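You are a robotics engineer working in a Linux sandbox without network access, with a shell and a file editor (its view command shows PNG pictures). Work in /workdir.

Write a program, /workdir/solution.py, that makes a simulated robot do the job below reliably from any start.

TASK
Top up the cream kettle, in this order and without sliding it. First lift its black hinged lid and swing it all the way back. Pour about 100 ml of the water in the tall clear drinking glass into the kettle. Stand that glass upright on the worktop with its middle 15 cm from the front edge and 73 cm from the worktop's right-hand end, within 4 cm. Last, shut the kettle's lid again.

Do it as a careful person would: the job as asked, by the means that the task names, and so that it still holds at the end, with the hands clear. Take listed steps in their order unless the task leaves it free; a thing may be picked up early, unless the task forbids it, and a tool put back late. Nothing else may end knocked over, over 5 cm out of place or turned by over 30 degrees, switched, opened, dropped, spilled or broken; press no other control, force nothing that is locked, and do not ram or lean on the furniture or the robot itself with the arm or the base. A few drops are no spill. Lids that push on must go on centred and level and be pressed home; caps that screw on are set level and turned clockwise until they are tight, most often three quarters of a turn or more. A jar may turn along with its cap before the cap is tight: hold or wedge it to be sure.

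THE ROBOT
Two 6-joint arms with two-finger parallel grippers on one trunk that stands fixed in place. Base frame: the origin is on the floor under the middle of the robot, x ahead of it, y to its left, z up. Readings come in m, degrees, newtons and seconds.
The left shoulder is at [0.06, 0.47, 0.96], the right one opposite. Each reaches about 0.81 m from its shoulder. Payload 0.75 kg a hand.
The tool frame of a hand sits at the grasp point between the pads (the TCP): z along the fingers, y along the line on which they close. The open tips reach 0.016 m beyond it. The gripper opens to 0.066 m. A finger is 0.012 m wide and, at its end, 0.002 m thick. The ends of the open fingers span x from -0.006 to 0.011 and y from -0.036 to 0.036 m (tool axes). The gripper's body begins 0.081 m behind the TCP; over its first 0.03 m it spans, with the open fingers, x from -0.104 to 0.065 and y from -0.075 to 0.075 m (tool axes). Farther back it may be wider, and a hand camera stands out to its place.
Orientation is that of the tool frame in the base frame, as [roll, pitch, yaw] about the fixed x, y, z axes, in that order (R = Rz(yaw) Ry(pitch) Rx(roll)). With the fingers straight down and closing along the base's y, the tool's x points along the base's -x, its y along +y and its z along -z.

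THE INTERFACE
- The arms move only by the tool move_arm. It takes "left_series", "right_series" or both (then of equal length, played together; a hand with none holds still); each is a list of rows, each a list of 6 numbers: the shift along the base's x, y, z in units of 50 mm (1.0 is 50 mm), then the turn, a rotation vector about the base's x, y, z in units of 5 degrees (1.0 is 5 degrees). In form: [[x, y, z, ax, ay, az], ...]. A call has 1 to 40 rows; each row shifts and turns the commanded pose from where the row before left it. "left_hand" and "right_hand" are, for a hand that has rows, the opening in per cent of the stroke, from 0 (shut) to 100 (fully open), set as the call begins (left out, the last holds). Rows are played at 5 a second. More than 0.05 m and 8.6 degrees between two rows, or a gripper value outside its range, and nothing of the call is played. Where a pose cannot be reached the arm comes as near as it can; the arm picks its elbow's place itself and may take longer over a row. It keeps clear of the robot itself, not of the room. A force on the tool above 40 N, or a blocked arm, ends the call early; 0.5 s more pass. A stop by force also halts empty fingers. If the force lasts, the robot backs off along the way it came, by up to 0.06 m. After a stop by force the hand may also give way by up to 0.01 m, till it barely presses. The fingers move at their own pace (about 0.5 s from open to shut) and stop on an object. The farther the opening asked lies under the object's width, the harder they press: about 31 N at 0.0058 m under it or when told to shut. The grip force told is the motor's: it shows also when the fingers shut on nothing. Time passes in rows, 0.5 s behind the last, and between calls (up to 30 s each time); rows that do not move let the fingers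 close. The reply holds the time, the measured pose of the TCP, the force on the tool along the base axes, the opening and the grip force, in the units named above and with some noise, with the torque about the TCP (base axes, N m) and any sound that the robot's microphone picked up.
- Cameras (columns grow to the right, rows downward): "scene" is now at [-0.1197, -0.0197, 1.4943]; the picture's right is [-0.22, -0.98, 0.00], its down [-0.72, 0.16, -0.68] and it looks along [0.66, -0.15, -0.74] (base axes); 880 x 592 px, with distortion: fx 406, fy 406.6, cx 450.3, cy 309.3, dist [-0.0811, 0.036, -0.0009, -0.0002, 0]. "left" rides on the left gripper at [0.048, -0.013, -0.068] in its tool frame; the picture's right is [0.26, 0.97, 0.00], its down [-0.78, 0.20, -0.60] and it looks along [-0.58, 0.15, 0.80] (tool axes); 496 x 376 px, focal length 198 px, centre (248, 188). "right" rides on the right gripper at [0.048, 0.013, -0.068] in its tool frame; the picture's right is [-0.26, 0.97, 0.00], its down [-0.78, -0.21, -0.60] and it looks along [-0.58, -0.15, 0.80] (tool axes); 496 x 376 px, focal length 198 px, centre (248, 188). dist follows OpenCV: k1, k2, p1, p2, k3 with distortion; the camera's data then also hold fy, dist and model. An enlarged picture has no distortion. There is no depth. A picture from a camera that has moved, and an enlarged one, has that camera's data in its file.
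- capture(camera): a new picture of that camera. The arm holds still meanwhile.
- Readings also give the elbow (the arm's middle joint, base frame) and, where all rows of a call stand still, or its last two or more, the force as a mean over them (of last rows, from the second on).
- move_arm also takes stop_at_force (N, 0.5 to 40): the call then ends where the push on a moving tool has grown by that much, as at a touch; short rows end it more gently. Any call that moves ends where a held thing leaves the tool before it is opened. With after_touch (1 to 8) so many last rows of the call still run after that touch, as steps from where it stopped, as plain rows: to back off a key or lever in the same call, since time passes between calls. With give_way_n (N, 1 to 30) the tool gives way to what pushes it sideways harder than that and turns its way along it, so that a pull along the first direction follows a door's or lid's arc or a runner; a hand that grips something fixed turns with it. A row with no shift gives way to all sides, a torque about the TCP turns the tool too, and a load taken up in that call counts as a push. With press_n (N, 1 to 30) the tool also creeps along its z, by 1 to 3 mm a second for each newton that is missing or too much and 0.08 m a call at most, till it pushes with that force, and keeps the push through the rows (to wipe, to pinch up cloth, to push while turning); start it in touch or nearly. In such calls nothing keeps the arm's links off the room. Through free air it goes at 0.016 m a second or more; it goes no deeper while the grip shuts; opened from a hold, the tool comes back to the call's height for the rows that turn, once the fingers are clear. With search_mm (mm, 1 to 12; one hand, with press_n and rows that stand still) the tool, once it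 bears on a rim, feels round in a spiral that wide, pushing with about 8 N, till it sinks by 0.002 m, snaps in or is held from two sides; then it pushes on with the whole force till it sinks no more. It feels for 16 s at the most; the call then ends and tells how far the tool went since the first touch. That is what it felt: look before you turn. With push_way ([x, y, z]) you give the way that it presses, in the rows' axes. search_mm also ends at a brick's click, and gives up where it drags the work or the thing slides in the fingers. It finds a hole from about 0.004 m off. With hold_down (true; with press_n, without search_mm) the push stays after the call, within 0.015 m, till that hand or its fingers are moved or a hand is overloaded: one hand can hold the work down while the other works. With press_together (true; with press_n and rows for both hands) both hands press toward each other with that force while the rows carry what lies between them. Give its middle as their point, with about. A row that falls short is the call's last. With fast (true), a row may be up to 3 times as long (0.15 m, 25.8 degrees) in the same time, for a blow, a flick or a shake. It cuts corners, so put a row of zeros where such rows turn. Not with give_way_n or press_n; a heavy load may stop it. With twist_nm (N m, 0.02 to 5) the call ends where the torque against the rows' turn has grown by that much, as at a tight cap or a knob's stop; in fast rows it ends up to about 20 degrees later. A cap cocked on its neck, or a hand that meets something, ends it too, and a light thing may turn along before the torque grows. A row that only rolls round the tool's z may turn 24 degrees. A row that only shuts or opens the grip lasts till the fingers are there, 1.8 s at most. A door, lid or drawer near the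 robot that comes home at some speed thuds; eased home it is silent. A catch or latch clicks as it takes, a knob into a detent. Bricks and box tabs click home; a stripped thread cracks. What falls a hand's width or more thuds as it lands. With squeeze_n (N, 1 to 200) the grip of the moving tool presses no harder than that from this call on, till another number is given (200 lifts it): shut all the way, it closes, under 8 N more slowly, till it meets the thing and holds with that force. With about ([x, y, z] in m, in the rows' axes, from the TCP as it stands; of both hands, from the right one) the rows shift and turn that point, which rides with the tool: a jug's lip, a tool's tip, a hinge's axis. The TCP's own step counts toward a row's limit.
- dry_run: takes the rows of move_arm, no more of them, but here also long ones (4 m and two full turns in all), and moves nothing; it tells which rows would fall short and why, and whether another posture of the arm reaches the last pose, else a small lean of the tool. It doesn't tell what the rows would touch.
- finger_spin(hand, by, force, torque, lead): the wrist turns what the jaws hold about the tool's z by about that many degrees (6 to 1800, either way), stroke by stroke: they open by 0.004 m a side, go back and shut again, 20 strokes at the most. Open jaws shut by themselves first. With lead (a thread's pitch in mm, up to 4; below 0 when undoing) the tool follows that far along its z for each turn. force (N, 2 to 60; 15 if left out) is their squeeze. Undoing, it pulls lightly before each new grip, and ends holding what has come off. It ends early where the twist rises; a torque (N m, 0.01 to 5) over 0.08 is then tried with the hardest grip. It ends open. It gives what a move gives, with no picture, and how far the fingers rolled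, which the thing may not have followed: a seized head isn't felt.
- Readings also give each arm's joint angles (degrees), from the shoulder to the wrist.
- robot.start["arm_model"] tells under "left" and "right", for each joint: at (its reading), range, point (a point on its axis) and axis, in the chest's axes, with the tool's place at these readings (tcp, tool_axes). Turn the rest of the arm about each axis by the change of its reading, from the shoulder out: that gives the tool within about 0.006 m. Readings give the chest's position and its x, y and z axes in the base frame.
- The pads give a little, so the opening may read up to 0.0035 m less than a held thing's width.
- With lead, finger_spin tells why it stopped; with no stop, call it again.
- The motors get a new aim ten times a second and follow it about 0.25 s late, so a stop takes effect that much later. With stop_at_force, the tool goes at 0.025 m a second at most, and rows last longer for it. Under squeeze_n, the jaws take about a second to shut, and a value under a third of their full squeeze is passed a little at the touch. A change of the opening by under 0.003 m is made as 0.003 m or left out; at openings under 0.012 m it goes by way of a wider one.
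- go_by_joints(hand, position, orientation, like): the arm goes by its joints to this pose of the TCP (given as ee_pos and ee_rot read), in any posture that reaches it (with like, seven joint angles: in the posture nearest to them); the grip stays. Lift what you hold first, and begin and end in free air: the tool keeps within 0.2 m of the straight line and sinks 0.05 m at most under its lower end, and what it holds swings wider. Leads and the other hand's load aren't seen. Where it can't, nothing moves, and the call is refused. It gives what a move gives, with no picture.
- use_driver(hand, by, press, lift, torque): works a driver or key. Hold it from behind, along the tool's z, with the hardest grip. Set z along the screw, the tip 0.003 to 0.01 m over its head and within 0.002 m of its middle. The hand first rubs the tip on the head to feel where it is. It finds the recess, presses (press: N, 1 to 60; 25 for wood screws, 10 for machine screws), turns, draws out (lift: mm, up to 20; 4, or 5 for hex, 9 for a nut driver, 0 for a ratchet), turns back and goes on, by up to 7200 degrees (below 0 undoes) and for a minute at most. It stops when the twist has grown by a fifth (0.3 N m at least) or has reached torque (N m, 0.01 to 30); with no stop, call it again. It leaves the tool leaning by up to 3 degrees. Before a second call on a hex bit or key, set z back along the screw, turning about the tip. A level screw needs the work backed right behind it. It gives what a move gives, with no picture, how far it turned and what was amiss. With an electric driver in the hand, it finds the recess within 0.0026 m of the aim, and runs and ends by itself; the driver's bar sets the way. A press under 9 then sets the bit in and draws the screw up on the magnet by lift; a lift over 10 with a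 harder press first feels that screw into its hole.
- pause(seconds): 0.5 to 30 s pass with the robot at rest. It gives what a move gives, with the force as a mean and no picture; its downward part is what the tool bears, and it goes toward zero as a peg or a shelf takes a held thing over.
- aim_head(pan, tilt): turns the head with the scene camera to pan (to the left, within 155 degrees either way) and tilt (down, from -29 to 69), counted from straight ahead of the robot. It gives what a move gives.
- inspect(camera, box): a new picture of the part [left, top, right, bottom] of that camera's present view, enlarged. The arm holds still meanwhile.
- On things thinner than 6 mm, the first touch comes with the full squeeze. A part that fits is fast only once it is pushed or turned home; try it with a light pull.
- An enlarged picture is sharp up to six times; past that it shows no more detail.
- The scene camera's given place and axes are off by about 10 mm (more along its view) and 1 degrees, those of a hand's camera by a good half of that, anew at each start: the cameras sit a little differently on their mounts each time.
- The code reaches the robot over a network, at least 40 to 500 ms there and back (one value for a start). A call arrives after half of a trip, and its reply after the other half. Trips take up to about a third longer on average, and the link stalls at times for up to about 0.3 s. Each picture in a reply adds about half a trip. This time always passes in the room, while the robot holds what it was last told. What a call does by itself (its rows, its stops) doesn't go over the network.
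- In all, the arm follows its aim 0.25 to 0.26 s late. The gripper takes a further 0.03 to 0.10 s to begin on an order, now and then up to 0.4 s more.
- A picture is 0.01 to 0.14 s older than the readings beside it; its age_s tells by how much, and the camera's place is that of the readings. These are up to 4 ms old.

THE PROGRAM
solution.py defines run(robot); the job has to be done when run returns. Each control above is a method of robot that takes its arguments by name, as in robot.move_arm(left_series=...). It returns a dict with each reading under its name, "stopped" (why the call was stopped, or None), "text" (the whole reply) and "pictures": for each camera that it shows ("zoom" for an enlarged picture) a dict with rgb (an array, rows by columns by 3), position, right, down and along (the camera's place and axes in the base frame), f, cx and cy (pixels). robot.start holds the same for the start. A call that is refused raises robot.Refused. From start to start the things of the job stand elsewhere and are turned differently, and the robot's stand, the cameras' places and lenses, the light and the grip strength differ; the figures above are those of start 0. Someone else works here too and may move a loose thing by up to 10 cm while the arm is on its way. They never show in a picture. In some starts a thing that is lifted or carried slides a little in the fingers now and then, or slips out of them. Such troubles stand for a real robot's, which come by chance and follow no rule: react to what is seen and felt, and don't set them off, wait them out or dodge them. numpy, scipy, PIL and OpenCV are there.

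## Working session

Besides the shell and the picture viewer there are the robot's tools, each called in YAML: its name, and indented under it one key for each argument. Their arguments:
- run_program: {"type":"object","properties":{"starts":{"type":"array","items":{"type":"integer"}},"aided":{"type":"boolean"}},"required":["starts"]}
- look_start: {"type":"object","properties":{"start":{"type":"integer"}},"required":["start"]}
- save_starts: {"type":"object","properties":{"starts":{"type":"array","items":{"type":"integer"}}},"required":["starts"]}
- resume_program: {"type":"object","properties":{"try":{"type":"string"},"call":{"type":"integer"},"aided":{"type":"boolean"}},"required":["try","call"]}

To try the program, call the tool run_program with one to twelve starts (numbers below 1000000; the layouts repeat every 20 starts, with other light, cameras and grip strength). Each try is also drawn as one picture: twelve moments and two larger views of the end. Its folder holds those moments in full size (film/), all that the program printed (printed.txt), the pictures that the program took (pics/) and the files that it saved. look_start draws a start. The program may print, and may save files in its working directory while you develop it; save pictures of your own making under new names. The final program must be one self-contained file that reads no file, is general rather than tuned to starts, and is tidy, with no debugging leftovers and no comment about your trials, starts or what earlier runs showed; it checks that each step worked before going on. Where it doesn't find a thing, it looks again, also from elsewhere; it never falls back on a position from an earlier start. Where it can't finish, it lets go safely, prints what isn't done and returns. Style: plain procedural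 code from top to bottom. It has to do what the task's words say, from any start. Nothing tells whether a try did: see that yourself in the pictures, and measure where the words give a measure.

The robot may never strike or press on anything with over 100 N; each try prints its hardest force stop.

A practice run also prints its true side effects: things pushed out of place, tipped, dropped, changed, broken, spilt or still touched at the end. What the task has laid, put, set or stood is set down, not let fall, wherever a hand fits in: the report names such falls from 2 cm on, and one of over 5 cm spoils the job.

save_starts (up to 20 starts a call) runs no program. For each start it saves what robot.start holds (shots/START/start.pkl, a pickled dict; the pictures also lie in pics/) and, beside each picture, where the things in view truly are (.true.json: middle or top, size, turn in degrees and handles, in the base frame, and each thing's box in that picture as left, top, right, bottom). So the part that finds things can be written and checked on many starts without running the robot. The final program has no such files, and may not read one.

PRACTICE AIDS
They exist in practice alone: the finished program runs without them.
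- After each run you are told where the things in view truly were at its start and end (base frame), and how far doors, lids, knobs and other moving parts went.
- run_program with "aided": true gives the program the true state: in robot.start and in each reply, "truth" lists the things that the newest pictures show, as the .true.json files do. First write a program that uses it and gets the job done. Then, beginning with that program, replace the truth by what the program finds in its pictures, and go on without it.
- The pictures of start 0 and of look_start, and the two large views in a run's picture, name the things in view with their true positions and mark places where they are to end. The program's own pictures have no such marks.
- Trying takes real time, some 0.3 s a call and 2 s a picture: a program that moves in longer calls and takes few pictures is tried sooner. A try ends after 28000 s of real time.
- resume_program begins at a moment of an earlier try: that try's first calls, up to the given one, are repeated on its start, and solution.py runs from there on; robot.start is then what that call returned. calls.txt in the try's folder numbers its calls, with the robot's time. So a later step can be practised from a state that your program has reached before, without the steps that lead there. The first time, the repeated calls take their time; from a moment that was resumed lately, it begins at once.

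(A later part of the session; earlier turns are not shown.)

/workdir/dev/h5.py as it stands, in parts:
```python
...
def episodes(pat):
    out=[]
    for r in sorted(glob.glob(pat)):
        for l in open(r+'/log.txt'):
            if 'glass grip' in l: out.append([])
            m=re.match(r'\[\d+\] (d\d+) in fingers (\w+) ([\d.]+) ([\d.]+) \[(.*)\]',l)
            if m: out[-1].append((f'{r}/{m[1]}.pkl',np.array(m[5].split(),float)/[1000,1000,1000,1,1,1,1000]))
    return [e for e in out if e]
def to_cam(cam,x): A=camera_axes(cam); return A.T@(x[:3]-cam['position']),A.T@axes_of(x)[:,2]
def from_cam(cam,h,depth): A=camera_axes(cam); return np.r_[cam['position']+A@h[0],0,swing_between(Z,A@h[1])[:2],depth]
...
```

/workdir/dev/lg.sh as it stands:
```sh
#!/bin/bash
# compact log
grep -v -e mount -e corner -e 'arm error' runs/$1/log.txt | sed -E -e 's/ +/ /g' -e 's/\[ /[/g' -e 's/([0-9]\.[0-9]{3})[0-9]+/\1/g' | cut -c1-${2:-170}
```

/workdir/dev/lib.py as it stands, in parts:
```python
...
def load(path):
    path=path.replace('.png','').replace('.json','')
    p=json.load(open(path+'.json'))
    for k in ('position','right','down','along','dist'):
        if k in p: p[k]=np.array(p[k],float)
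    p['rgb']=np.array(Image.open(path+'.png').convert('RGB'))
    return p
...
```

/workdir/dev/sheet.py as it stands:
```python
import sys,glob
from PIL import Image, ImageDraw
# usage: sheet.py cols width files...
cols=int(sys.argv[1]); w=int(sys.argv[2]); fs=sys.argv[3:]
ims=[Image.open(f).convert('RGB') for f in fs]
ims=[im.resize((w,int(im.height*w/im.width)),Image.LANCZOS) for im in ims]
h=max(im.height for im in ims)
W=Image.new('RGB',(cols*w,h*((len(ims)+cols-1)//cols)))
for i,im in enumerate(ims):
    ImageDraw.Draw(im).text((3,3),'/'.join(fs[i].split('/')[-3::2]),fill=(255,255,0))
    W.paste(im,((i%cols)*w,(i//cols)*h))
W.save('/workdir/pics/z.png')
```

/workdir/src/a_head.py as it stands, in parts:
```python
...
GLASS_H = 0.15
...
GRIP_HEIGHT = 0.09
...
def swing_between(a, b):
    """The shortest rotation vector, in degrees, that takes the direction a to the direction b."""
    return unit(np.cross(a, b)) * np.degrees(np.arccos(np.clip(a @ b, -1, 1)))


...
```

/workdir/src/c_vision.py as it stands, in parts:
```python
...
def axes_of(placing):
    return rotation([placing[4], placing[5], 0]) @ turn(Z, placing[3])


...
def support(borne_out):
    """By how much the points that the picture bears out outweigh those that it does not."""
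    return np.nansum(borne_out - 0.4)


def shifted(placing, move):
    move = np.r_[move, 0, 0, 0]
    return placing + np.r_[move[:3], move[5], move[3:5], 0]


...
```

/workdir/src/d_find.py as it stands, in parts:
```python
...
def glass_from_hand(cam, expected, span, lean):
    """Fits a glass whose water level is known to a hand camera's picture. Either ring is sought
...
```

```bash
cd /workdir && time python3 dev/t_route.py 2>&1 | cut -c1-260
```

```text
0 k0.15 68 | r1 POUR L31 high18 off10 zmax18 gap25 ease37 t0.9 | r1 L37 high30 off25 zmax18 gap25 ease21 t0.9 | l1 L10 high0 off0 zmax3 gap41 ease48 t0.1
1 k0.19 -70 | r-1 L48 high0 off0 zmax3 gap39 ease34 t1.5 | l1 POUR L19 high15 off0 zmax18 gap36 ease33 t0.4 | l1 L28 high14 off0 zmax18 gap36 ease32 t0.6
2 k0.18 -24 | r1 POUR L42 high17 off6 zmax18 gap40 ease24 t0.5 | r1 L29 high14 off9 zmax18 gap40 ease21 t0.3 | l-1 L45 high0 off0 zmax3 gap36 ease22 t1.3
3 k0.16 -165 | r1 POUR L30 high10 off0 zmax13 gap31 ease20 t0.5 | r1 L31 high9 off0 zmax13 gap31 ease20 t0.6 | r-1 L60 high0 off34 zmax3 gap40 ease30 t1.3 | l1 L8 high0 off0 zmax3 gap41 ease55 t0.1
4 k0.12 27 | r1 POUR L30 high21 off18 zmax19 gap40 ease23 t0.3 | r1 L30 high20 off18 zmax19 gap40 ease24 t0.4 | r-1 L44 high0 off27 zmax3 gap35 ease32 t1.2 | l1 L11 high0 off0 zmax3 gap41 ease53 t0.1
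5 k0.17 -107 | r-1 L51 high0 off22 zmax3 gap39 ease35 t1.5 | l1 POUR L27 high13 off0 zmax17 gap40 ease32 t0.4 | l1 L21 high13 off0 zmax17 gap41 ease32 t0.3
6 k0.13 21 | r1 POUR L37 high20 off20 zmax16 gap40 ease29 t0.8 | r1 L38 high17 off19 zmax16 gap40 ease26 t0.8 | r-1 L52 high0 off24 zmax3 gap38 ease24 t1.4 | l1 L8 high0 off0 zmax3 gap41 ease55 t0.1
7 k0.09 92 | r1 POUR L26 high17 off12 zmax18 gap39 ease35 t0.6 | r1 L28 high15 off13 zmax18 gap39 ease31 t0.4 | r-1 L59 high6 off41 zmax5 gap29 ease26 t1.6 | l1 L8 high0 off0 zmax3 gap41 ease53 t0.1
8 k0.11 20 | r1 POUR L39 high23 off12 zmax25 gap41 ease34 t0.5 | r1 L37 high23 off12 zmax25 gap40 ease34 t0.4 | r-1 L63 high0 off28 zmax3 gap36 ease15 t1.3
9 k0.11 19 | r1 POUR L31 high22 off20 zmax21 gap40 ease29 t0.6 | r1 L31 high22 off19 zmax21 gap40 ease26 t0.6 | r-1 L60 high0 off32 zmax3 gap41 ease26 t1.3
10 k0.15 133 | r1 POUR L32 high14 off0 zmax18 gap37 ease24 t0.4 | r1 L30 high15 off0 zmax18 gap37 ease24 t0.4 | l-1 L51 high0 off25 zmax3 gap40 ease20 t1.5
11 k0.19 -104 | r-1 L47 high0 off16 zmax3 gap40 ease33 t1.1 | l1 POUR L36 high20 off0 zmax19 gap25 ease31 t1.2 | l1 L24 high17 off0 zmax19 gap25 ease31 t0.8
12 k0.15 79 | r1 POUR L36 high17 off4 zmax19 gap40 ease47 t0.5 | r1 L36 high17 off4 zmax19 gap40 ease46 t0.5 | r-1 L52 high0 off19 zmax3 gap40 ease38 t1.5 | l1 L13 high0 off0 zmax3 gap40 ease52 t0.2
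13 k0.21 -156 | r-1 L47 high0 off15 zmax3 gap40 ease22 t1.1 | l1 POUR L29 high13 off0 zmax17 gap40 ease43 t0.4 | l1 L21 high13 off0 zmax17 gap40 ease53 t0.2
14 k0.18 96 | r1 POUR L27 high14 off0 zmax18 gap41 ease49 t0.3 | r1 L30 high13 off0 zmax18 gap41 ease52 t0.5 | l-1 L43 high0 off0 zmax3 gap38 ease22 t0.9
15 k0.19 104 | r1 POUR L30 high14 off0 zmax17 gap34 ease29 t0.7 | r1 L31 high14 off0 zmax17 gap34 ease29 t0.7 | l-1 L41 high0 off0 zmax3 gap40 ease23 t1.1
16 k0.20 -142 | r-1 L48 high0 off21 zmax3 gap40 ease28 t1.2 | l1 POUR L25 high17 off0 zmax20 gap40 ease30 t0.3 | l1 L19 high15 off0 zmax20 gap41 ease35 t0.2
17 k0.21 135 | r1 POUR L18 high15 off0 zmax20 gap41 ease39 t0.1 | r1 L27 high16 off0 zmax20 gap40 ease38 t0.4 | l-1 L35 high0 off0 zmax3 gap40 ease24 t0.7
18 k0.13 68 | r1 POUR L31 high17 off13 zmax18 gap40 ease24 t0.3 | r1 L20 high16 off13 zmax18 gap40 ease24 t0.2 | l-1 L48 high0 off25 zmax3 gap28 ease24 t1.1
19 k0.11 -95 | r-1 POUR L45 high29 off30 zmax16 gap40 ease20 t0.8 | r-1 L17 high12 off8 zmax16 gap39 ease20 t0.2 | l1 L10 high0 off0 zmax3 gap41 ease55 t0.1
real	1m43.555s
user	1m41.555s
sys	0m2.104s
```

run_program:
  starts: [96,97,98,99,100,101,102,103]

```text
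start 96: the program ran to its end; ended at 267 s after 137 calls; force stops 0; side effects: none; picture: runs/023_start96/film.png
truly, at the start (base frame, m): kettle lid middle [0.538, -0.007, 1.109], turned to -0.0 degrees (shut 0.0, open 82.0); tall glass middle [0.507, -0.236, 0.985], turned -1.0 degrees; kettle middle [0.515, -0.023, 1.008], turned -142.0 degrees; deep worktop top [0.72, 0.12, 0.91], turned -90.0 degrees
truly, at the end (base frame, m): kettle lid middle [0.537, -0.007, 1.109], turned to -0.0 degrees (shut 0.0, open 82.0); tall glass middle [0.49, 0.148, 0.985], turned 54.0 degrees; kettle middle [0.515, -0.024, 1.008], turned -142.0 degrees; deep worktop top [0.72, 0.12, 0.91], turned -90.0 degrees
truly, parts that move: kettle lid turns from 0 (shut) to 82 (open) degrees: -0 at the start, -0 to 82 on the way, -0 at the end; kettle switch turns from 0 (shut) to 14 (open) degrees: -0 at the start, -0 to -0 on the way, 0 at the end; tea drawer slides from 0 (shut) to 400 (open) mm: 0 at the start, 0 to 0 on the way, 0 at the end; cutlery drawer slides from 0 (shut) to 400 (open) mm: 0 at the start, 0 to 0 on the way, 0 at the end
Done: 101 ml poured.

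start 97: the program ran to its end; ended at 351 s after 167 calls; force stops 0; side effects: none; picture: runs/023_start97/film.png
truly, at the start (base frame, m): kettle lid middle [0.551, -0.072, 1.109], turned to -0.0 degrees (shut 0.0, open 82.0); tall glass middle [0.479, -0.24, 0.985], turned -89.0 degrees; kettle middle [0.532, -0.052, 1.008], turned 135.0 degrees; deep worktop top [0.72, 0.12, 0.91], turned -90.0 degrees
truly, at the end (base frame, m): kettle lid middle [0.553, -0.073, 1.109], turned to -0.0 degrees (shut 0.0, open 82.0); tall glass middle [0.489, 0.15, 0.985], turned -40.0 degrees; kettle middle [0.533, -0.053, 1.008], turned 136.0 degrees; deep worktop top [0.72, 0.12, 0.91], turned -90.0 degrees
truly, parts that move: kettle lid turns from 0 (shut) to 82 (open) degrees: -0 at the start, -0 to 81.8 on the way, -0 at the end; kettle switch turns from 0 (shut) to 14 (open) degrees: -0 at the start, -0 to -0 on the way, 0 at the end; tea drawer slides from 0 (shut) to 400 (open) mm: 0 at the start, 0 to 0 on the way, 0 at the end
Trying again: the glass has slid in the fingers.
Done: 94 ml poured.

start 98: the program ran to its end; ended at 259 s after 134 calls; force stops 0; side effects: none; picture: runs/023_start98/film.png
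truly, at the start (base frame, m): kettle lid middle [0.368, -0.029, 1.109], turned to -0.0 degrees (shut 0.0, open 82.0); tall glass middle [0.395, -0.234, 0.985], turned -166.0 degrees; kettle middle [0.379, -0.003, 1.008], turned 68.0 degrees; deep worktop top [0.62, 0.17, 0.91], turned -90.0 degrees; dirty teaspoon middle [0.55, 0.39, 0.917], turned -78.0 degrees; dirty cereal bowl middle [0.652, 0.532, 0.95], turned -90.0 degrees; dirty side plate middle [0.655, 0.535, 0.92], turned -50.0 degrees; dirty mug middle [0.665, 0.375, 0.957], turned -140.0 degrees; cutlery drawer middle [0.443, 0.584, 0.748], slid to 0.0 (shut 0.0, open 0.4); dish towel middle [0.645, -0.322, 0.914], its own corners [[0.511, -0.16, 0.913], [0.521, -0.494, 0.913], [0.779, -0.483, 0.913], [0.767, -0.149, 0.914]], 99% lying open
truly, at the end (base frame, m): kettle lid middle [0.368, -0.027, 1.109], turned to -0.0 degrees (shut 0.0, open 82.0); tall glass middle [0.39, 0.201, 0.985], turned -113.0 degrees; kettle middle [0.378, -0.001, 1.008], turned 68.0 degrees; deep worktop top [0.62, 0.17, 0.91], turned -90.0 degrees; dirty cereal bowl middle [0.652, 0.532, 0.95], turned -90.0 degrees; dirty teaspoon middle [0.55, 0.39, 0.917], turned -78.0 degrees
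truly, parts that move: kettle lid turns from 0 (shut) to 82 (open) degrees: -0 at the start, -0 to 82 on the way, -0 at the end; cutlery drawer slides from 0 (shut) to 400 (open) mm: 0 at the start, 0 to 0 on the way, 0 at the end; tea drawer slides from 0 (shut) to 400 (open) mm: 0 at the start, 0 to 0 on the way, 0 at the end; kettle switch turns from 0 (shut) to 14 (open) degrees: 0 at the start, 0 to 0 on the way, 0 at the end
Done: 95 ml poured.

start 99: the program ran to its end; ended at 219 s after 203 calls; force stops 0; side effects: shelf highball glass tipped; spilled 43 ml or g; shelf highball glass was dropped, not set down; something was spilt; picture: runs/023_start99/film.png
truly, at the start (base frame, m): kettle lid middle [0.453, -0.033, 1.109], turned to -0.0 degrees (shut 0.0, open 82.0); tall glass middle [0.463, -0.306, 0.985], turned 67.0 degrees; kettle middle [0.45, -0.061, 1.008], turned -95.0 degrees; deep worktop top [0.72, 0.12, 0.91], turned -90.0 degrees
truly, at the end (base frame, m): kettle lid middle [0.456, -0.088, 1.166], turned to 81.8 degrees (shut 0.0, open 82.0); kettle middle [0.459, -0.066, 1.008], turned -98.0 degrees; deep worktop top [0.72, 0.12, 0.91], turned -90.0 degrees
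truly, parts that move: kettle lid turns from 0 (shut) to 82 (open) degrees: -0 at the start, -0 to 82 on the way, 81.8 at the end; kettle switch turns from 0 (shut) to 14 (open) degrees: -0 at the start, -0 to -0 on the way, 0 at the end; tea drawer slides from 0 (shut) to 400 (open) mm: 0 at the start, 0 to 0 on the way, 0 at the end
Trying again: the glass has slid in the fingers.
Trying again: the right arm has no clear way.
Trying again: the glass was not found.
Trying again: the glass was not found.
Trying again: the glass was not found.
Trying again: the glass was not found.
Not finished: the glass is not at its place; the lid is not shut.

start 100: the program ran to its end; ended at 267 s after 129 calls; force stops 0; side effects: none; picture: runs/023_start100/film.png
truly, at the start (base frame, m): kettle lid middle [0.438, -0.089, 1.109], turned to -0.0 degrees (shut 0.0, open 82.0); tall glass middle [0.45, -0.25, 0.985], turned -62.0 degrees; kettle middle [0.449, -0.063, 1.008], turned 68.0 degrees; deep worktop top [0.67, 0.12, 0.91], turned -90.0 degrees; dirty teaspoon middle [0.6, 0.34, 0.917], turned -78.0 degrees
truly, at the end (base frame, m): kettle lid middle [0.439, -0.089, 1.109], turned to -0.0 degrees (shut 0.0, open 82.0); tall glass middle [0.442, 0.15, 0.985], turned -15.0 degrees; kettle middle [0.45, -0.063, 1.008], turned 67.0 degrees; deep worktop top [0.67, 0.12, 0.91], turned -90.0 degrees
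truly, parts that move: kettle lid turns from 0 (shut) to 82 (open) degrees: -0 at the start, -0 to 82 on the way, -0 at the end; tea drawer slides from 0 (shut) to 400 (open) mm: 0 at the start, 0 to 0 on the way, 0 at the end; kettle switch turns from 0 (shut) to 14 (open) degrees: 0 at the start, 0 to 0 on the way, 0 at the end; cutlery drawer slides from 0 (shut) to 400 (open) mm: 0 at the start, 0 to 0 on the way, 0 at the end
Done: 101 ml poured.

start 101: the program ran to its end; ended at 238 s after 131 calls; force stops 0; side effects: none; picture: runs/023_start101/film.png
truly, at the start (base frame, m): kettle lid middle [0.432, -0.031, 1.109], turned to -0.0 degrees (shut 0.0, open 82.0); tall glass middle [0.346, -0.356, 0.985], turned 45.0 degrees; kettle middle [0.441, -0.058, 1.008], turned -70.0 degrees; deep worktop top [0.62, 0.12, 0.91], turned -90.0 degrees; dirty teaspoon middle [0.55, 0.34, 0.917], turned -78.0 degrees; dirty cereal bowl middle [0.652, 0.482, 0.95], turned -90.0 degrees; kettle switch middle [0.358, -0.113, 0.932], turned to -0.0 degrees (shut 0.0, open 14.0); dirty side plate middle [0.655, 0.485, 0.92], turned -50.0 degrees; dish towel middle [0.645, -0.372, 0.914], its own corners [[0.511, -0.21, 0.913], [0.521, -0.544, 0.913], [0.779, -0.533, 0.913], [0.767, -0.199, 0.914]], 99% lying open; cutlery drawer middle [0.443, 0.534, 0.748], slid to 0.0 (shut 0.0, open 0.4); dirty mug middle [0.665, 0.325, 0.957], turned -140.0 degrees
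truly, at the end (base frame, m): kettle lid middle [0.433, -0.03, 1.109], turned to -0.0 degrees (shut 0.0, open 82.0); tall glass middle [0.396, 0.147, 0.985], turned 101.0 degrees; kettle middle [0.442, -0.057, 1.008], turned -70.0 degrees; deep worktop top [0.62, 0.12, 0.91], turned -90.0 degrees
truly, parts that move: kettle lid turns from 0 (shut) to 82 (open) degrees: -0 at the start, -0 to 82 on the way, -0 at the end; kettle switch turns from 0 (shut) to 14 (open) degrees: -0 at the start, -0 to -0 on the way, 0 at the end; cutlery drawer slides from 0 (shut) to 400 (open) mm: 0 at the start, 0 to 0 on the way, 0 at the end; tea drawer slides from 0 (shut) to 400 (open) mm: 0 at the start, 0 to 0 on the way, 0 at the end
Done: 95 ml poured.

start 102: the program ran to its end; ended at 176 s after 126 calls; force stops 8, the hardest at 40 N; side effects: shelf highball glass is still touched; picture: runs/023_start102/film.png
truly, at the start (base frame, m): kettle lid middle [0.423, 0.02, 1.109], turned to -0.0 degrees (shut 0.0, open 82.0); tall glass middle [0.411, -0.327, 0.985], turned -132.0 degrees; kettle middle [0.449, 0.008, 1.008], turned -24.0 degrees; deep worktop top [0.62, 0.17, 0.91], turned -90.0 degrees; dirty teaspoon middle [0.55, 0.39, 0.917], turned -78.0 degrees; dirty cereal bowl middle [0.652, 0.532, 0.95], turned -90.0 degrees; dirty side plate middle [0.655, 0.535, 0.92], turned -50.0 degrees; dirty mug middle [0.665, 0.375, 0.957], turned -140.0 degrees; dish towel middle [0.645, -0.322, 0.914], its own corners [[0.511, -0.16, 0.913], [0.521, -0.494, 0.913], [0.779, -0.483, 0.913], [0.767, -0.149, 0.914]], 99% lying open; cutlery drawer middle [0.443, 0.584, 0.748], slid to 0.0 (shut 0.0, open 0.4)
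truly, at the end (base frame, m): kettle lid middle [0.468, 0.0, 1.166], turned to 82.0 degrees (shut 0.0, open 82.0); tall glass middle [0.354, -0.293, 1.033], turned -151.0 degrees; kettle middle [0.448, 0.008, 1.008], turned -23.0 degrees; deep worktop top [0.62, 0.17, 0.91], turned -90.0 degrees; kettle switch middle [0.432, -0.09, 0.932], turned to 0.0 degrees (shut 0.0, open 14.0); dish towel middle [0.645, -0.322, 0.914], its own corners [[0.511, -0.16, 0.913], [0.521, -0.494, 0.913], [0.779, -0.483, 0.913], [0.767, -0.149, 0.914]], 99% lying open; dirty teaspoon middle [0.55, 0.39, 0.917], turned -78.0 degrees; tea drawer middle [0.44, -0.111, 0.747], slid to 0.0 (shut 0.0, open 0.4); dirty cereal bowl middle [0.652, 0.532, 0.95], turned -90.0 degrees; dirty side plate middle [0.655, 0.535, 0.92], turned -50.0 degrees; dirty mug middle [0.665, 0.375, 0.957], turned -140.0 degrees; cutlery drawer middle [0.443, 0.584, 0.748], slid to 0.0 (shut 0.0, open 0.4)
truly, parts that move: kettle lid turns from 0 (shut) to 82 (open) degrees: -0 at the start, -0 to 82 on the way, 82 at the end; cutlery drawer slides from 0 (shut) to 400 (open) mm: 0 at the start, 0 to 0 on the way, 0 at the end; kettle switch turns from 0 (shut) to 14 (open) degrees: -0 at the start, -0 to -0 on the way, 0 at the end; tea drawer slides from 0 (shut) to 400 (open) mm: 0 at the start, 0 to 0 on the way, 0 at the end
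Trying again: the glass has slid in the fingers.
Trying again: the right arm was stopped: stopped in row 7 (right hand): the force on the tool passed its limit at 40 N (the readings are from after the stop); the commanded pose is now the measured one.
Trying again: the right arm was stopped: stopped in row 5 (right hand): the force on the tool passed its limit at 40 N (the readings are from after the stop); the commanded pose is now the measured one.
Trying again: the right arm was stopped: stopped in row 7 (right hand): the force on the tool passed its limit at 40 N (the readings are from after the stop); the commanded pose is now the measured one.
Trying again: the right arm was stopped: stopped in row 7 (right hand): the force on the tool passed its limit at 40 N (the readings are from after the stop); the commanded pose is now the measured one.
Trying again: the right arm was stopped: stopped in row 5 (right hand): the force on the tool passed its limit at 40 N (the readings are from after the stop); the commanded pose is now the measured one.
Trying again: the right arm was stopped: stopped in row 6 (right hand): the force on the tool passed its limit at 40 N (the readings are from after the stop); the commanded pose is now the measured one.
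Trying again: the right arm was stopped: stopped in row 6 (right hand): the force on the tool passed its limit at 40 N (the readings are from after the stop); the commanded pose is now the measured one.
Trying again: the right arm was stopped: stopped in row 5 (right hand): the force on the tool passed its limit at 40 N (the readings are from after the stop); the commanded pose is now the measured one.
Not finished: only 0 ml are poured; the glass is not at its place; the lid is not shut.

start 103: the program ran to its end; ended at 454 s after 218 calls; force stops 0; side effects: none; picture: runs/023_start103/film.png
truly, at the start (base frame, m): kettle lid middle [0.498, -0.052, 1.109], turned to -0.0 degrees (shut 0.0, open 82.0); tall glass middle [0.461, -0.372, 0.985], turned -24.0 degrees; kettle middle [0.471, -0.059, 1.008], turned -165.0 degrees; deep worktop top [0.72, 0.12, 0.91], turned -90.0 degrees
truly, at the end (base frame, m): kettle lid middle [0.492, -0.051, 1.109], turned to -0.0 degrees (shut 0.0, open 82.0); tall glass middle [0.492, 0.151, 0.985], turned 50.0 degrees; kettle middle [0.465, -0.058, 1.008], turned -164.0 degrees; deep worktop top [0.72, 0.12, 0.91], turned -90.0 degrees
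truly, parts that move: kettle lid turns from 0 (shut) to 82 (open) degrees: -0 at the start, -0 to 82 on the way, -0 at the end; kettle switch turns from 0 (shut) to 14 (open) degrees: -0 at the start, -0 to -0 on the way, 0 at the end; tea drawer slides from 0 (shut) to 400 (open) mm: 0 at the start, 0 to 0 on the way, 0 at the end; cutlery drawer slides from 0 (shut) to 400 (open) mm: 0 at the start, 0 to 0 on the way, 0 at the end
Done: 109 ml poured.
```

```bash
cd /workdir; bash dev/lg.sh 023_start102 210 | sed -n '/glass grip/,$p' | head -48; tail -12 runs/023_start102/moves.txt
```

```text
[54] glass grip 0.061 33.1
[55] supports [27, 18, 18, 19, -10]
[55] d12 in fingers right 0 0 [0.995 3.311 -0.576 0.000 0.059 0.016 -0.657] 0.061
[56] d13 held right 0.025 [2.399 0.935 0. ] [-0.005 -0.004] 0.963
[57] pour plan 14.271 [84.793 0.712 1.054 0.019 0.006 0.062 0.059 0.045 0.077]
[57] carry [[0.17, -0.33, 0.02], [0.14, -0.28, 0.03], [0.12, -0.24, 0.03], [0.1, -0.2, 0.03], [0.09, -0.16, 0.05], [0.08, -0.12, 0.09], [0.07, -0.07, 0.13], [0.06, -0.03, 0.18]]
[59] supports [14, 14, 4, -13, 20]
[59] d14 in fingers right 0 0 [4.235 33.277 -34.652 0.000 -28.959 5.610 -0.522] 0.061
[60] d15 TROUBLE the glass has slid in the fingers
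[61] supports [28, 21, 21, -27, -23]
[61] d16 in fingers right 0 0 [-0.263 0.367 -0.301 0.000 -0.071 0.054 -0.244] 0.061
[61] carry [[0.12, -0.29, 0.02], [0.12, -0.29, 0.02], [0.12, -0.29, 0.02], [0.12, -0.29, 0.02], [0.12, -0.28, 0.02], [0.12, -0.28, 0.02], [0.12, -0.28, 0.03], [0.12, -0.28, 0.03]]
[63] supports [8, 5, -20, -15, -28]
[63] d17 in fingers right 0 0 [1.220 -2.162 -0.845 -0.000 -0.018 -0.153 0.484] 0.061
[64] d18 held right 0.025 [1.829 -25.146 16.704] [0.166 0.251] 0.395
[64] d19 held right 0.06 [-10.722 -17.419 28.165] [0.166 0.251] 0.395
[66] d20 held right 0.025 [2.771 -25.388 17.434] [0.289 -0.239] 0.333
[66] d21 held right 0.06 [-10.602 -17.092 29.984] [0.289 -0.239] 0.333
[67] STOPPED move_arm stopped in row 7 (right hand): the force on the tool passed its limit at 40 N (the readings are from after the stop); the commanded pose is now the measured one
[68] d22 TROUBLE the right arm was stopped: stopped in row 7 (right hand): the force on the tool passed its limit at 40 N (the readings are from after the stop); the commanded pose is now the measured one
[69] supports [11, 6, -24, -20, -25]
[69] d23 in fingers right 0 0 [1.416 -2.024 -0.254 -0.000 -0.133 -0.088 0.635] 0.061
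[69] carry [[0.11, -0.28, 0.02], [0.12, -0.28, 0.04], [0.13, -0.28, 0.04], [0.12, -0.28, 0.04], [0.12, -0.28, 0.04], [0.11, -0.27, 0.04], [0.11, -0.27, 0.03], [0.11, -0.28, 0.03]]
[71] supports [10, 13, -25, -24, -25]
[71] d24 in fingers right 0 0 [0.151 1.529 0.699 -0.000 0.453 0.217 -0.136] 0.061
[72] d25 held right 0.025 [3.949 0.513 3.760] [-0.002 0.159] 0.25
[72] d26 held right 0.06 [-28.175 -40.325 34.844] [0.321 -0.091] 0.324
[75] d27 held right 0.025 [5.693 -0.426 6.062] [-0.033 -0.227] 0.167
[75] d28 held right 0.06 [-15.937 -24.687 23.408] [-0.445 -0.206] 0.359
[76] STOPPED move_arm stopped in row 5 (right hand): the force on the tool passed its limit at 40 N (the readings are from after the stop); the commanded pose is now the measured one
[77] d29 TROUBLE the right arm was stopped: stopped in row 5 (right hand): the force on the tool passed its limit at 40 N (the readings are from after the stop); the commanded pose is now the measured one
[78] supports [14, 9, -16, -26, -25]
[78] d30 in fingers right 0 0 [1.191 -2.146 1.008 0.001 -0.003 0.113 0.210] 0.061
[78] carry [[0.12, -0.28, 0.02], [0.12, -0.28, 0.02], [0.12, -0.28, 0.03], [0.12, -0.28, 0.03], [0.12, -0.28, 0.03], [0.12, -0.28, 0.03], [0.12, -0.28, 0.03], [0.12, -0.28, 0.03]]
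[80] supports [2, 6, -23, -21, -27]
[80] d31 in fingers right 0 0 [0.901 -3.514 0.709 -0.000 0.481 -0.584 -0.442] 0.061
[81] d32 held right 0.025 [2.365 -23.063 16.284] [-0.209 0.083] 0.378
[81] d33 held right 0.06 [-9.674 -15.594 27.331] [-0.209 0.083] 0.378
[83] d34 held right 0.025 [2.510 -23.379 16.082] [-0.097 0.293 ] 0.297
[83] d35 held right 0.06 [-9.755 -15.811 27.619] [-0.097 0.293 ] 0.297
[84] STOPPED move_arm stopped in row 7 (right hand): the force on the tool passed its limit at 40 N (the readings are from after the stop); the commanded pose is now the measured one
[85] d36 TROUBLE the right arm was stopped: stopped in row 7 (right hand): the force on the tool passed its limit at 40 N (the readings are from after the stop); the commanded pose is now the measured one
[86] supports [10, 2, -26, -20, -24]
[86] d37 in fingers right 0 0 [0.022 0.051 -0.107 -0.000 0.020 -0.003 -0.066] 0.061
[86] carry [[0.12, -0.28, 0.02], [0.12, -0.28, 0.02], [0.12, -0.28, 0.02], [0.12, -0.28, 0.03], [0.12, -0.28, 0.03], [0.12, -0.28, 0.03], [0.12, -0.28, 0.03], [0.12, -0.28, 0.03]]
[88] supports [14, 6, -21, -17, -22]
[88] d38 in fingers right 0 0 [-0.046 -0.540 0.299 -0.000 0.086 -0.032 -0.118] 0.061
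[89] d39 held right 0.025 [3.441 -22.739 16.842] [0.067 0.404 ] 0.378
[82] right d 14 err [ 0.8 -1.3  2.2] q [ -4.   3. 144.] dq [ 0.7  2.2  1.   0.7 -0.3 -2.3] qerr [-0.22 -0.15 -0.15  0.09 -0.24  0.15] F 10 spare 362
[87] right d 9 err [-0.   0.7 -0.3] q [ -4.   0. 143.] dq [ 0.6 -2.5 -0.8 -0.3  2.5  3.9] qerr [ 0.07 -0.26 -0.16 -0.4   0.51 -0.24] F 10 spare 359
[90] right d 12 err [-0.2  0.1  2.1] q [ -4.   2. 144.] dq [-0.1  2.7  0.7  0.4 -1.4 -2.6] qerr [ 0.02 -0.37 -0.1  -0.01  0.03  0.32] F 5 spare 362
[95] right d 11 err [ 0.2  0.3 -1.2] q [  6. -12. 157.] dq [ 10.6 -14.4  13.1  26.6  17.2  -8.1] qerr [-0.14 -0.33 -0.16 -0.73  0.89 -0.1 ] F 6 spare 427
[98] right d 11 err [ 0.2 -0.2  2.4] q [  6.  -8. 158.] dq [ 0.1  3.7  0.9  1.4 -3.8 -2.9] qerr [ 0.26 -0.35  0.02  0.63  0.04 -0.33] F 13 spare 430
[103] right d 12 err [0.3 0.4 1.1] q [ -4.   0. 143.] dq [ -9.6   7.7 -14.7 -28.3  -8.5  14.9] qerr [ 0.04 -0.32 -0.24 -0.26  0.34  0.05] F 11 spare 359
[106] right d 13 err [-1.  -1.1  2.8] q [ -4.   2. 144.] dq [-0.   2.8  0.8  0.3 -1.3 -2.9] qerr [-0.19 -0.36  0.15  0.14 -0.46  0.15] F 8 spare 362
[111] right d 8 err [-0.7  0.8 -0.6] q [ -4.  -0. 143.] dq [ 0.6 -2.6 -0.7 -0.2  2.5  2.8] qerr [ 0.04 -0.47 -0.07 -0.61  0.72 -0.45] F 10 spare 359
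[114] right d 11 err [-0.2 -0.4  2.6] q [ -4.   2. 144.] dq [-0.   3.   0.6  0.6 -1.6 -2.4] qerr [ 0.04 -0.52  0.24  0.54  0.03 -0.18] F 9 spare 362
[119] right d 10 err [ 0.7  0.1 -3.9] q [  5. -11. 157.] dq [ 10.5 -14.3  12.9  26.5  17.   -7.6] qerr [-0.29  0.1  -0.14 -0.95  0.88 -0.26] F 4 spare 427
[122] right d 11 err [-1.2  0.4  3.4] q [  4.  -9. 158.] dq [-1.3  3.1  0.9 -0.3 -3.5 -2.8] qerr [ 0.23 -0.8   0.08  0.27  0.23  0.19] F 9 spare 431
[123] right d 4 err [-0.8 -0.4  4.5] q [  4.  -9. 158.] dq [-0.2  0.8 -0.1 -0.3 -0.2 -0.2] qerr [-0.1  -0.45 -0.06  0.05 -0.56  0.48] F 24 spare 431
```

```bash
cd /workdir && bash dev/lg.sh 023_start99 230 | sed -n '/glass grip/,$p' | grep -v supports | head -42
```

```text
[53] glass grip 0.061 33.3
[54] d12 in fingers right 0 0 [5.100 -1.917 0.909 -0.000 -0.125 -0.172 -0.619] 0.061
[55] d13 held right 0.025 [10.051 5.037 0. ] [-0.003 0.005 ] 0.917
[56] pour plan 10.607 [15.887 0.979 2.616 0.018 0.001 0.056 0.048 0.067 0.042]
[56] carry [[0.13, -0.3, 0.02], [0.03, -0.23, 0.05], [-0.01, -0.17, 0.07], [-0.02, -0.13, 0.07], [-0.02, -0.09, 0.08], [-0.03, -0.05, 0.09], [-0.03, -0.01, 0.11], [-0.01, 0.04, 0.13]]
[58] d14 in fingers right 0 0 [-0.034 0.398 0.011 0. 0.022 0.033 -0.996] 0.061
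[60] d15 in fingers right 0 0 [0.167 0.222 -0.01 0.000 -0.045 -0.077 -0.538] 0.061
[62] d16 in fingers right 0 0 [-0.253 0.499 -0.387 0.000 0.105 0.000 -0.872] 0.061
[64] d17 in fingers right 0 0 [0.651 0.526 -0.052 0.000 -0.02 -0.024 -0.722] 0.061
[66] d18 in fingers right 0 0 [-0.109 0.249 -0.066 0. -0.067 0.086 -0.746] 0.061
[67] d19 held right 0.025 [-3.782 1.158 -5.831] [-0.953 0.308] 0.783
[68] d20 kettle check [-0.000 0. -0.000 0.871 0.167 -0.004 0.746] 0.423 0.357
[71] d21 pouring 80.025
[72] tilt 80.025 reached 80.321 
[74] d22 in fingers right 0 0 [0.904 -0.077 -2.376 0.000 -0.250 0.087 0.218] 0.061
[74] carry plan ('right', -1, 0) 9.558 pour -inf [0.396 0.132 0.91 ] 17.831 16.78
[74] carry [[0.0, 0.05, 0.16], [0.01, 0.06, 0.14], [0.02, 0.07, 0.11], [0.03, 0.09, 0.08], [0.04, 0.1, 0.05], [0.04, 0.11, 0.04], [0.05, 0.12, 0.03], [0.05, 0.13, 0.03]]
[76] d23 in fingers right 0 0 [-46.936 14.023 -38.204 -0.000 -3.498 -26.032 -0.440] 0.061
[77] d24 TROUBLE the glass has slid in the fingers
[78] d25 in fingers right 0 0 [-0.290 -0.325 -0.187 -0.000 -0.049 -0.038 0.191] 0.061
[79] d26 TROUBLE the right arm has no clear way
[80] d27 in fingers right 0 0 [-0.113 -0.783 0.156 -0. -0.1 -0.014 0.118] 0.061
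[80] carry [[0.04, 0.08, 0.07], [0.04, 0.09, 0.06], [0.04, 0.09, 0.06], [0.04, 0.09, 0.05], [0.04, 0.09, 0.05], [0.03, 0.1, 0.04], [0.03, 0.1, 0.04], [0.05, 0.11, 0.03]]
[82] d28 in fingers right 0 0 [0. 0. 0. 0. 0. 0. 0.] 0.061
[83] d29 held right 0.025 [16.099 0.934 19.428 ] [-0.056 -0.045 ] 0.28
[83] d30 held right 0.06 [-18.342 49.816 68.049] [0.124 -0.022] 0.312
[86] d31 held right 0.025 [9.398 17.948 15.990] [-0.030 -0.089] 0.25
[86] d32 held right 0.06 [-8.121 26.172 62.905] [-0.232 -0.018] 0.104
[87] near [-0.001 0.000 0.011] [7.3, 33.2, 7.3]
[88] STOPPED move_arm stopped in row 6 (right hand): the force on the tool changed by as much as was asked; the commanded pose now lies on the row's line, as far along as the tool got
[88] down 0.008 0.003 [-11.3, -25.0, -10.3]
[93] d33 kettle [0.463 -0.034 1.105 -97.777 0.051 -0.092 83.062] 0.741
[95] d34 glass [0.737 -0.173 1.057 0. -0.002 0.028 0.052] 0.271 0.292 219.39
[96] d35 glass [0.481 0.296 1.058 0. -0.018 -0.004 0.035] 0.271 0.229 262.094
[97] d36 glass [0.566 -0.309 1.059 -0. -0.040 -0.013 0.026] 0.375 0.292 285.173
[100] d37 glass [0.485 0.300 1.059 -0. -0.002 0.054 0.037 ] 0.208 0.167 258.65
[101] d38 glass [0.517 0.355 1.059 0. 0.004 0.003 0.019] 0.188 0.146 303.841
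[102] d39 glass [0.555 0.369 1.058 -0. -0.012 0.019 0.032] 0.438 0.333 270.217
[105] d40 glass [0.732 -0.165 1.057 -0. -0.017 -0.062 0.047] 0.25 0.208 231.237
[106] d41 glass [0.477 0.302 1.058 0.000 -0.083 -0.007 0.034] 0.271 0.167 264.514
[107] d42 glass [0.700 -0.082 1.058 0. -0.030 0.017 0.053] 0.167 0.292 216.251
[110] d43 glass [0.729 -0.173 1.056 -0. 0.043 -0.009 0.026] 0.25 0.208 285.402
```

```bash
cd /workdir && python3 dev/sheet.py 4 400 runs/023_start102/d{12_in_fingers,14_in_fingers,15_TROUBLE,18_held}.jpg runs/023_start99/d{22_in_fingers,23_in_fingers,24_TROUBLE,29_held}.jpg
```

```text
(no output)
```

View /workdir/pics/z.png

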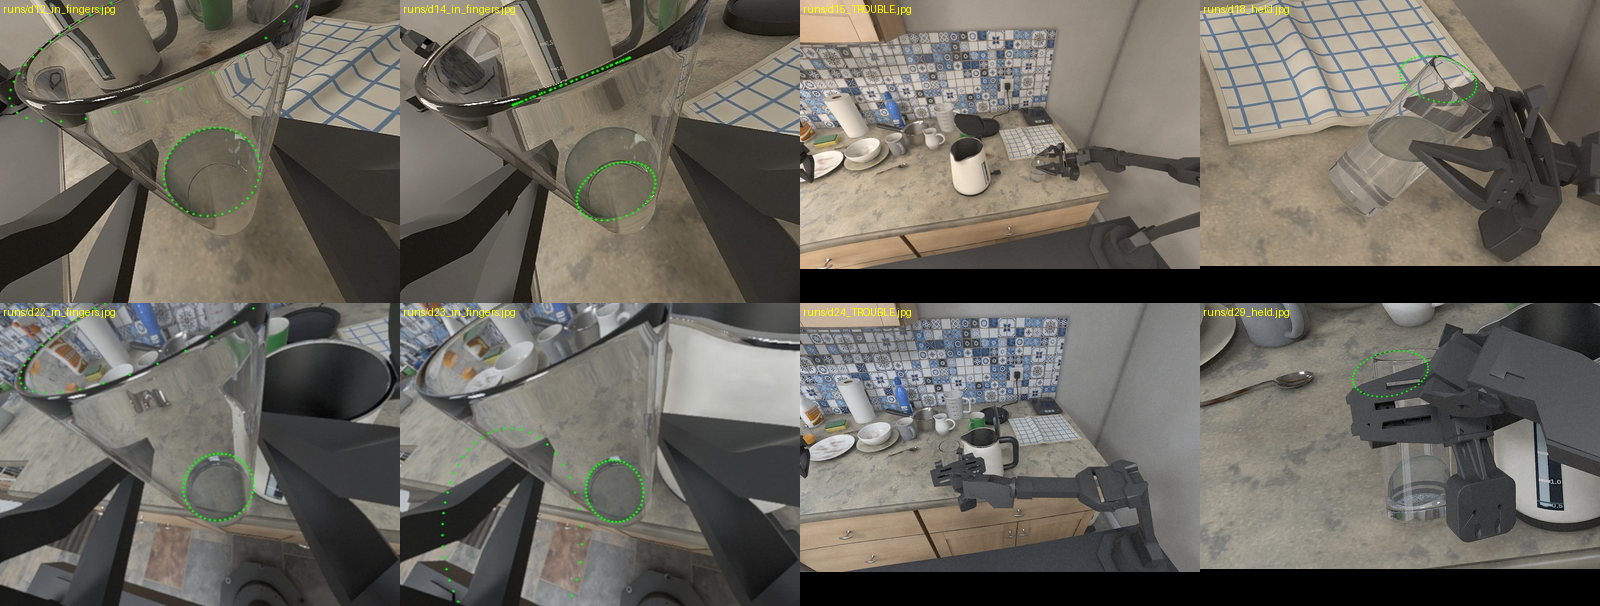

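```bash
cd /workdir && cat > dev/h7.py <<'EOF'
import sys; sys.argv=sys.argv[:1]+['x']+sys.argv[1:]
exec(open('dev/h5.py').read())
from multiprocessing import Pool
# for every picture: tight support and all plausible alternatives, relative to a hold tracked by small updates only
def job(ep):
    rows=[]
    for k,(f,d) in enumerate(ep):
        cam,x,n=pickle.load(open(f,'rb')); last=x-d
        if not k: h=h0=to_cam(cam,last)
        last=from_cam(cam,h,last[6]); nom=from_cam(cam,h0,last[6])
        pad=nom[:3]-axes_of(nom)[:,2]*(GLASS_H-GRIP_HEIGHT)
        fits=[]
        for slide,span,lean in ((0,.003,.5),(.004,.006,1.5),(.016,.009,2),(.032,.012,3),(.056,.015,4)):
            x,b=glass_from_hand(cam,shifted(last,-axes_of(last)[:,2]*slide),span,lean); a=axes_of(x)[:,2]
            fits.append((support(b),x,-(x-last)[:3]@a*1000,np.linalg.norm(np.cross(pad-x[:3],a))*1000,np.linalg.norm(swing_between(a,axes_of(last)[:,2]))))
        near=max([f for f in fits if abs(f[2])<10 and f[3]<8]+fits[:1],key=lambda f:f[0]-4*(f is not fits[0]))
        far=max([f for f in fits if abs(f[2])>=10 and f[3]<8]+[(-99,0,0,0,0)],key=lambda f:f[0])
        if far[0]>10 and far[0]>near[0]+12: h=to_cam(cam,far[1]); tag='!!'
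        else:
            tag=''
            if near[0]>5: h=to_cam(cam,near[1])
        rows.append(f'{tag}{near[0]:.0f}'+(f'[{far[0]:.0f}:{far[2]:.0f}/{far[3]:.0f}/{far[4]:.0f}]' if far[0]>min(near[0]-3,10) else ''))
    s=-(h[0]-h0[0])@h0[1]*1000
    return ep[0][0][5:-4]+' '+' '.join(rows)+f'  end {s:.0f}mm {np.linalg.norm(swing_between(h0[1],h[1])):.0f}°'
with Pool(2) as p:
    for r in p.imap(job,episodes('runs/02[23]*')): print(r,flush=True)
EOF
time OMP_NUM_THREADS=1 OPENBLAS_NUM_THREADS=1 python3 dev/h7.py
```

```text
022_start88/d12 25 4 0[7:62/2/5] 1 10 -6[-3:19/5/2] 5 -12[-10:53/3/4] 7 8  end 4mm 1°
022_start88/d33 24[12:33/7/1] !!-8[15:24/1/3] 16 !!-15[14:33/1/1] 14 21  end 58mm 1°
022_start88/d49 22 18 34  end -0mm 0°
022_start88/d61 25 32 25 28 29 31 28  end -1mm 1°
022_start89/d12 22 25 25 21 14 25 24 22 26  end 0mm 1°
022_start89/d32 27 24 22 20 23 26 25 25  end 0mm 2°
022_start90/d12 23 14 7 13 23 9 9 -3 8 5  end 7mm 3°
022_start90/d33 21 14 11 12 8 11 15  end -1mm 1°
022_start91/d12 10 18 14 13 22 16  end -0mm 0°
022_start91/d26 9 28 29 18 16 1 5 17 12  end -1mm 1°
022_start92/d12 20 17 13 22 20 11  end -5mm 0°
022_start92/d27 11 20 18 7[7:36/0/2] -0[1:10/8/1] 19[13:11/3/1]  end -1mm 0°
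022_start92/d44 17 12 11 16 20 16 17  end -1mm 0°
022_start92/d59 9 9 7  end -1mm 0°
022_start93/d12 23 23 25 30 29 31  end -1mm 0°
022_start93/d26 22 21 6 11 13 9[8:12/3/5] 8 11 11  end 5mm 1°
022_start93/d47 19 25  end -1mm 1°
022_start94/d12 10 14 17 12 11 15 13 18  end 3mm 0°
022_start94/d31 19 20 19 19 21 22  end 2mm 2°
022_start95/d12 14 15 19 12 4 1[2:16/5/1] 17 18  end -2mm 0°
022_start95/d31 19 23 22 21 24  end -2mm 0°
023_start100/d12 15 15[17:73/4/7] 13 8 8 7 8 18 24  end 2mm 2°
023_start100/d32 14 17 21  end -4mm 1°
023_start101/d12 26 24 23 20 21 23  end -3mm 0°
023_start101/d26 20 26 22 8 26 24 18  end 3mm 2°
023_start102/d12 26 18 18 4 15 10 7 11 7 6 10 7 7 9 6 2 9 7  end 1mm 4°
023_start103/d12 25 19 27 13 17 -4[2:20/2/0] 10 7 14  end 2mm 1°
023_start103/d32 22 25 18 31 14 21 21 22 22 24  end 2mm 1°
023_start103/d53 30 22 27 26 25 26 22 20  end -1mm 0°
023_start103/d69 17 23  end 0mm 0°
023_start96/d12 21 21 23 22 15 18  end 8mm 1°
023_start96/d26 18 17 -2 3 5 16 12 15  end 1mm 2°
023_start97/d12 19 19 17 10 !!-3[10:16/3/0] 2 -2 1  end 15mm 0°
023_start97/d31 23 !!-16[22:42/3/4] 21 17  end 43mm 6°
023_start97/d44 19 17 9 13  end 6mm 2°
023_start98/d12 16 18 21 17 15 6 7 8 17  end -4mm 0°
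023_start98/d33 18 14 15 12 18 22  end -1mm 0°
023_start99/d12 19 25 20 21 21 21 6 9 9 8 11  end 1mm 0°
real	3m49.858s
user	6m30.295s
sys	0m50.281s
```

```bash
cd /workdir && for s in 99 103; do echo == $s; bash dev/lg.sh 023_start$s 150 | grep -e ' kettle \[' -e 'knob' -e shut; done; echo; bash dev/lg.sh 023_start97 140 | grep -e 'in fing' -e held -e TROUB -e down -e STEP -e tilt
```

```text
== 99
[8] d01 kettle [0.455 -0.029 1.104 -95.426 0.135 0.274 0. ] 0.82
[14] d03 knob look right 45.0 0.78 [-0.024 0.021 0.008] [-3.947 -3.363 0.002] [63.4 2.4 98.4 -100.5 42.3 -33.3]
[16] d04 knob look right 30.0 0.815 [-0.018 0.018 0.012] [-4.342 -3.421 3.815 ] [68.1 6.8 87.6 -84.6 46.8 -67. ]
[18] d05 knob look right 15.0 0.837 [-0.017 0.018 0.013 ] [-3.809 -3.778 3.500] [67.6 9.7 81.6 -75.1 47.4 -89.5]
[20] d06 knob look right 0.0 0.843 [-0.015 0.017 0.014] [-3.467 -3.633 3.241] [68.7 15.4 72.7 -67.4 55.3 -109.4]
[22] knob grip 0.021 [0.625 0.673 0.333] [14.086 20. 0.002 ]
[40] d07 kettle [0.454 -0.029 1.105 -95.213 0.155 -0.059 83.506] 0.734
[93] d33 kettle [0.463 -0.034 1.105 -97.777 0.051 -0.092 83.062] 0.741
[120] d50 kettle [0.464 -0.034 1.105 -97.782 0.059 -0.063 83.046] 0.73
[149] d67 kettle [0.463 -0.034 1.105 -97.827 0.079 -0.064 82.985] 0.719
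[176] d84 kettle [0.464 -0.034 1.105 -97.792 0.093 -0.038 82.977] 0.724
== 103
[8] d01 kettle [0.504 -0.052 1.103 -164.946 0.082 0.343 0. ] 0.755
[14] d03 knob look right 45.0 0.792 [-0.013 0.011 0.002] [0.833 0.163 -1.166] [28.2 6.9 96.8 109.1 46.4 28.2]
[16] d04 knob look right 30.0 0.743 [-0.009 0.009 0.002] [0.087 0.937 2.823] [30.1 7.7 90. 94.3 40.5 55.5]
[18] d05 knob look right 15.0 0.75 [-0.009 0.007 -0.001 ] [-0.761 1.496 2.586] [28.1 13. 79.5 75. 47.8 86. ]
[20] d06 knob look right 0.0 0.778 [-0.007 0.005 -0.002] [-1.405 1.856 2.140] [26.7 18.9 68. 62.3 57.4 109.8]
[22] knob grip 0.021 [1.909 1.47 1.597] [77.182 20. 0.002]
[40] d07 kettle [0.496 -0.050 1.105 -164.044 -0.020 0.056 81.381] 0.677
[88] d27 kettle [0.496 -0.050 1.105 -164.032 0.006 0.041 81.110] 0.683
[137] d48 kettle [0.496 -0.050 1.105 -164.028 -0.002 0.034 81.094] 0.695
[178] d64 kettle [0.496 -0.050 1.105 -164.019 -0.002 0.044 81.039] 0.683
[206] d74 kettle [0.496 -0.050 1.104 -164.030 -0.013 0.047 81.099] 0.689
[213] shut right [63.824 28. 0. ] heard: click
[216] d77 kettle [0.498 -0.051 1.103 -164.125 0.097 0.343 0. ] 0.742

[10] STEP poured 0.0 lid 0 to goal [-0.012 -0.390 0. ]
[45] STEP poured 0.009 lid 81 to goal [-0.012 -0.390 0. ]
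[56] d12 in fingers right 0 0 [1.982 0.341 -4.817 0.001 4.004 0.038 -1.430] 0.062
[57] d13 held right 0.025 [4.463 5.468 0. ] [0.003 -0.000] 1.0
[60] d14 in fingers right 0 0 [-0.115 -1.539 1.478 -0.000 -0.003 -0.021 -0.706] 0.061
[62] d15 in fingers right 0 0 [-0.199 -1.376 0.987 -0.000 0.049 -0.029 -1.044] 0.061
[64] d16 in fingers right 0 0 [-0.186 -0.798 2.820 -0. -0.108 0.060 0.582] 0.061
[65] d17 held right 0.025 [-1.634 -1.878 -2.833] [0.266 -1.037] 0.938
[70] tilt 79.497 reached 79.43 
[72] d20 in fingers right 0 0 [-1.859 -4.626 -9.654 -0.000 -0.375 0.705 0.530] 0.061
[74] d21 in fingers right 0 0 [0. 0. 0. 0. 0. 0. 0.] 0.061
[76] d22 in fingers right 0 0 [0. 0. 0. 0. 0. 0. 0.] 0.061
[78] d23 in fingers right 0 0 [0. 0. 0. 0. 0. 0. 0.] 0.061
[79] d24 held right 0.025 [4.646 -0.813 5.780] [0.175 -0.422] 0.913
[82] d25 held right 0.025 [0.527 0.029 0.582] [-0.005 0.233 ] 1.0
[84] down 0.01 -0.005 [1.7, 1.4, 8.0]
[91] STEP poured 95.126 lid 81 to goal [-0.101 -0.292 0. ]
[106] d31 in fingers left 0 0 [-0.152 -0.841 -0.240 0. 0.116 0.084 0.552] 0.06
[107] d32 held left 0.025 [-0.282 -0.006 -0. ] [0.003 -0.003] 0.977
[110] d33 in fingers left 0 0 [1.577 0.480 -42.862 -0.000 -4.807 -1.233 -0.017] 0.063
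[111] d34 TROUBLE the glass has slid in the fingers
[112] d35 in fingers left 0 0 [-0.298 0.631 -0.143 0. 0.006 0.019 0.077 ] 0.063
[114] d36 in fingers left 0 0 [-0.405 -0.293 -0.284 -0.000 -0.338 -1.014 0.464] 0.063
[115] d37 held left 0.025 [-0.652 2.263 -1.272] [-0.789 -1.106 ] 0.839
[117] d38 held left 0.025 [0.278 0.577 -0.056] [0.007 -0.282] 0.8
[119] down 0.003 0.001 [-0.1, 1.8, -1.4]
[126] STEP poured 95.922 lid 81 to goal [-0.100 -0.221 0. ]
[137] d44 in fingers left 0 0 [-0.927 -1.138 -0.690 0.000 0.210 -0.133 1.098] 0.059
[138] d45 held left 0.025 [-0.234 -1.556 -0. ] [0.001 -0.007] 0.875
[141] d46 in fingers left 0 0 [-1.708 -1.019 -1.629 0. 0.064 0.034 1.065] 0.059
[143] d47 in fingers left 0 0 [-8.562 -3.336 -5.806 0.000 1.025 -4.752 -0.011] 0.058
[145] d48 in fingers left 0 0 [0.224 0.153 -0.284 0.000 0.004 0.134 0.289] 0.058
[146] d49 held left 0.025 [0.274 1.317 0.575] [-0.208 0.334] 0.75
[148] d50 held left 0.025 [-0.058 0.330 -0.361] [0.016 0.407] 0.841
[150] down 0.005 -0.0 [-6.1, 8.7, -2.2]
[157] STEP poured 94.069 lid 81 to goal [-0.002 -0.001 0. ]
[167] STEP poured 94.195 lid 0 to goal [-0.002 -0.001 0. ]
```

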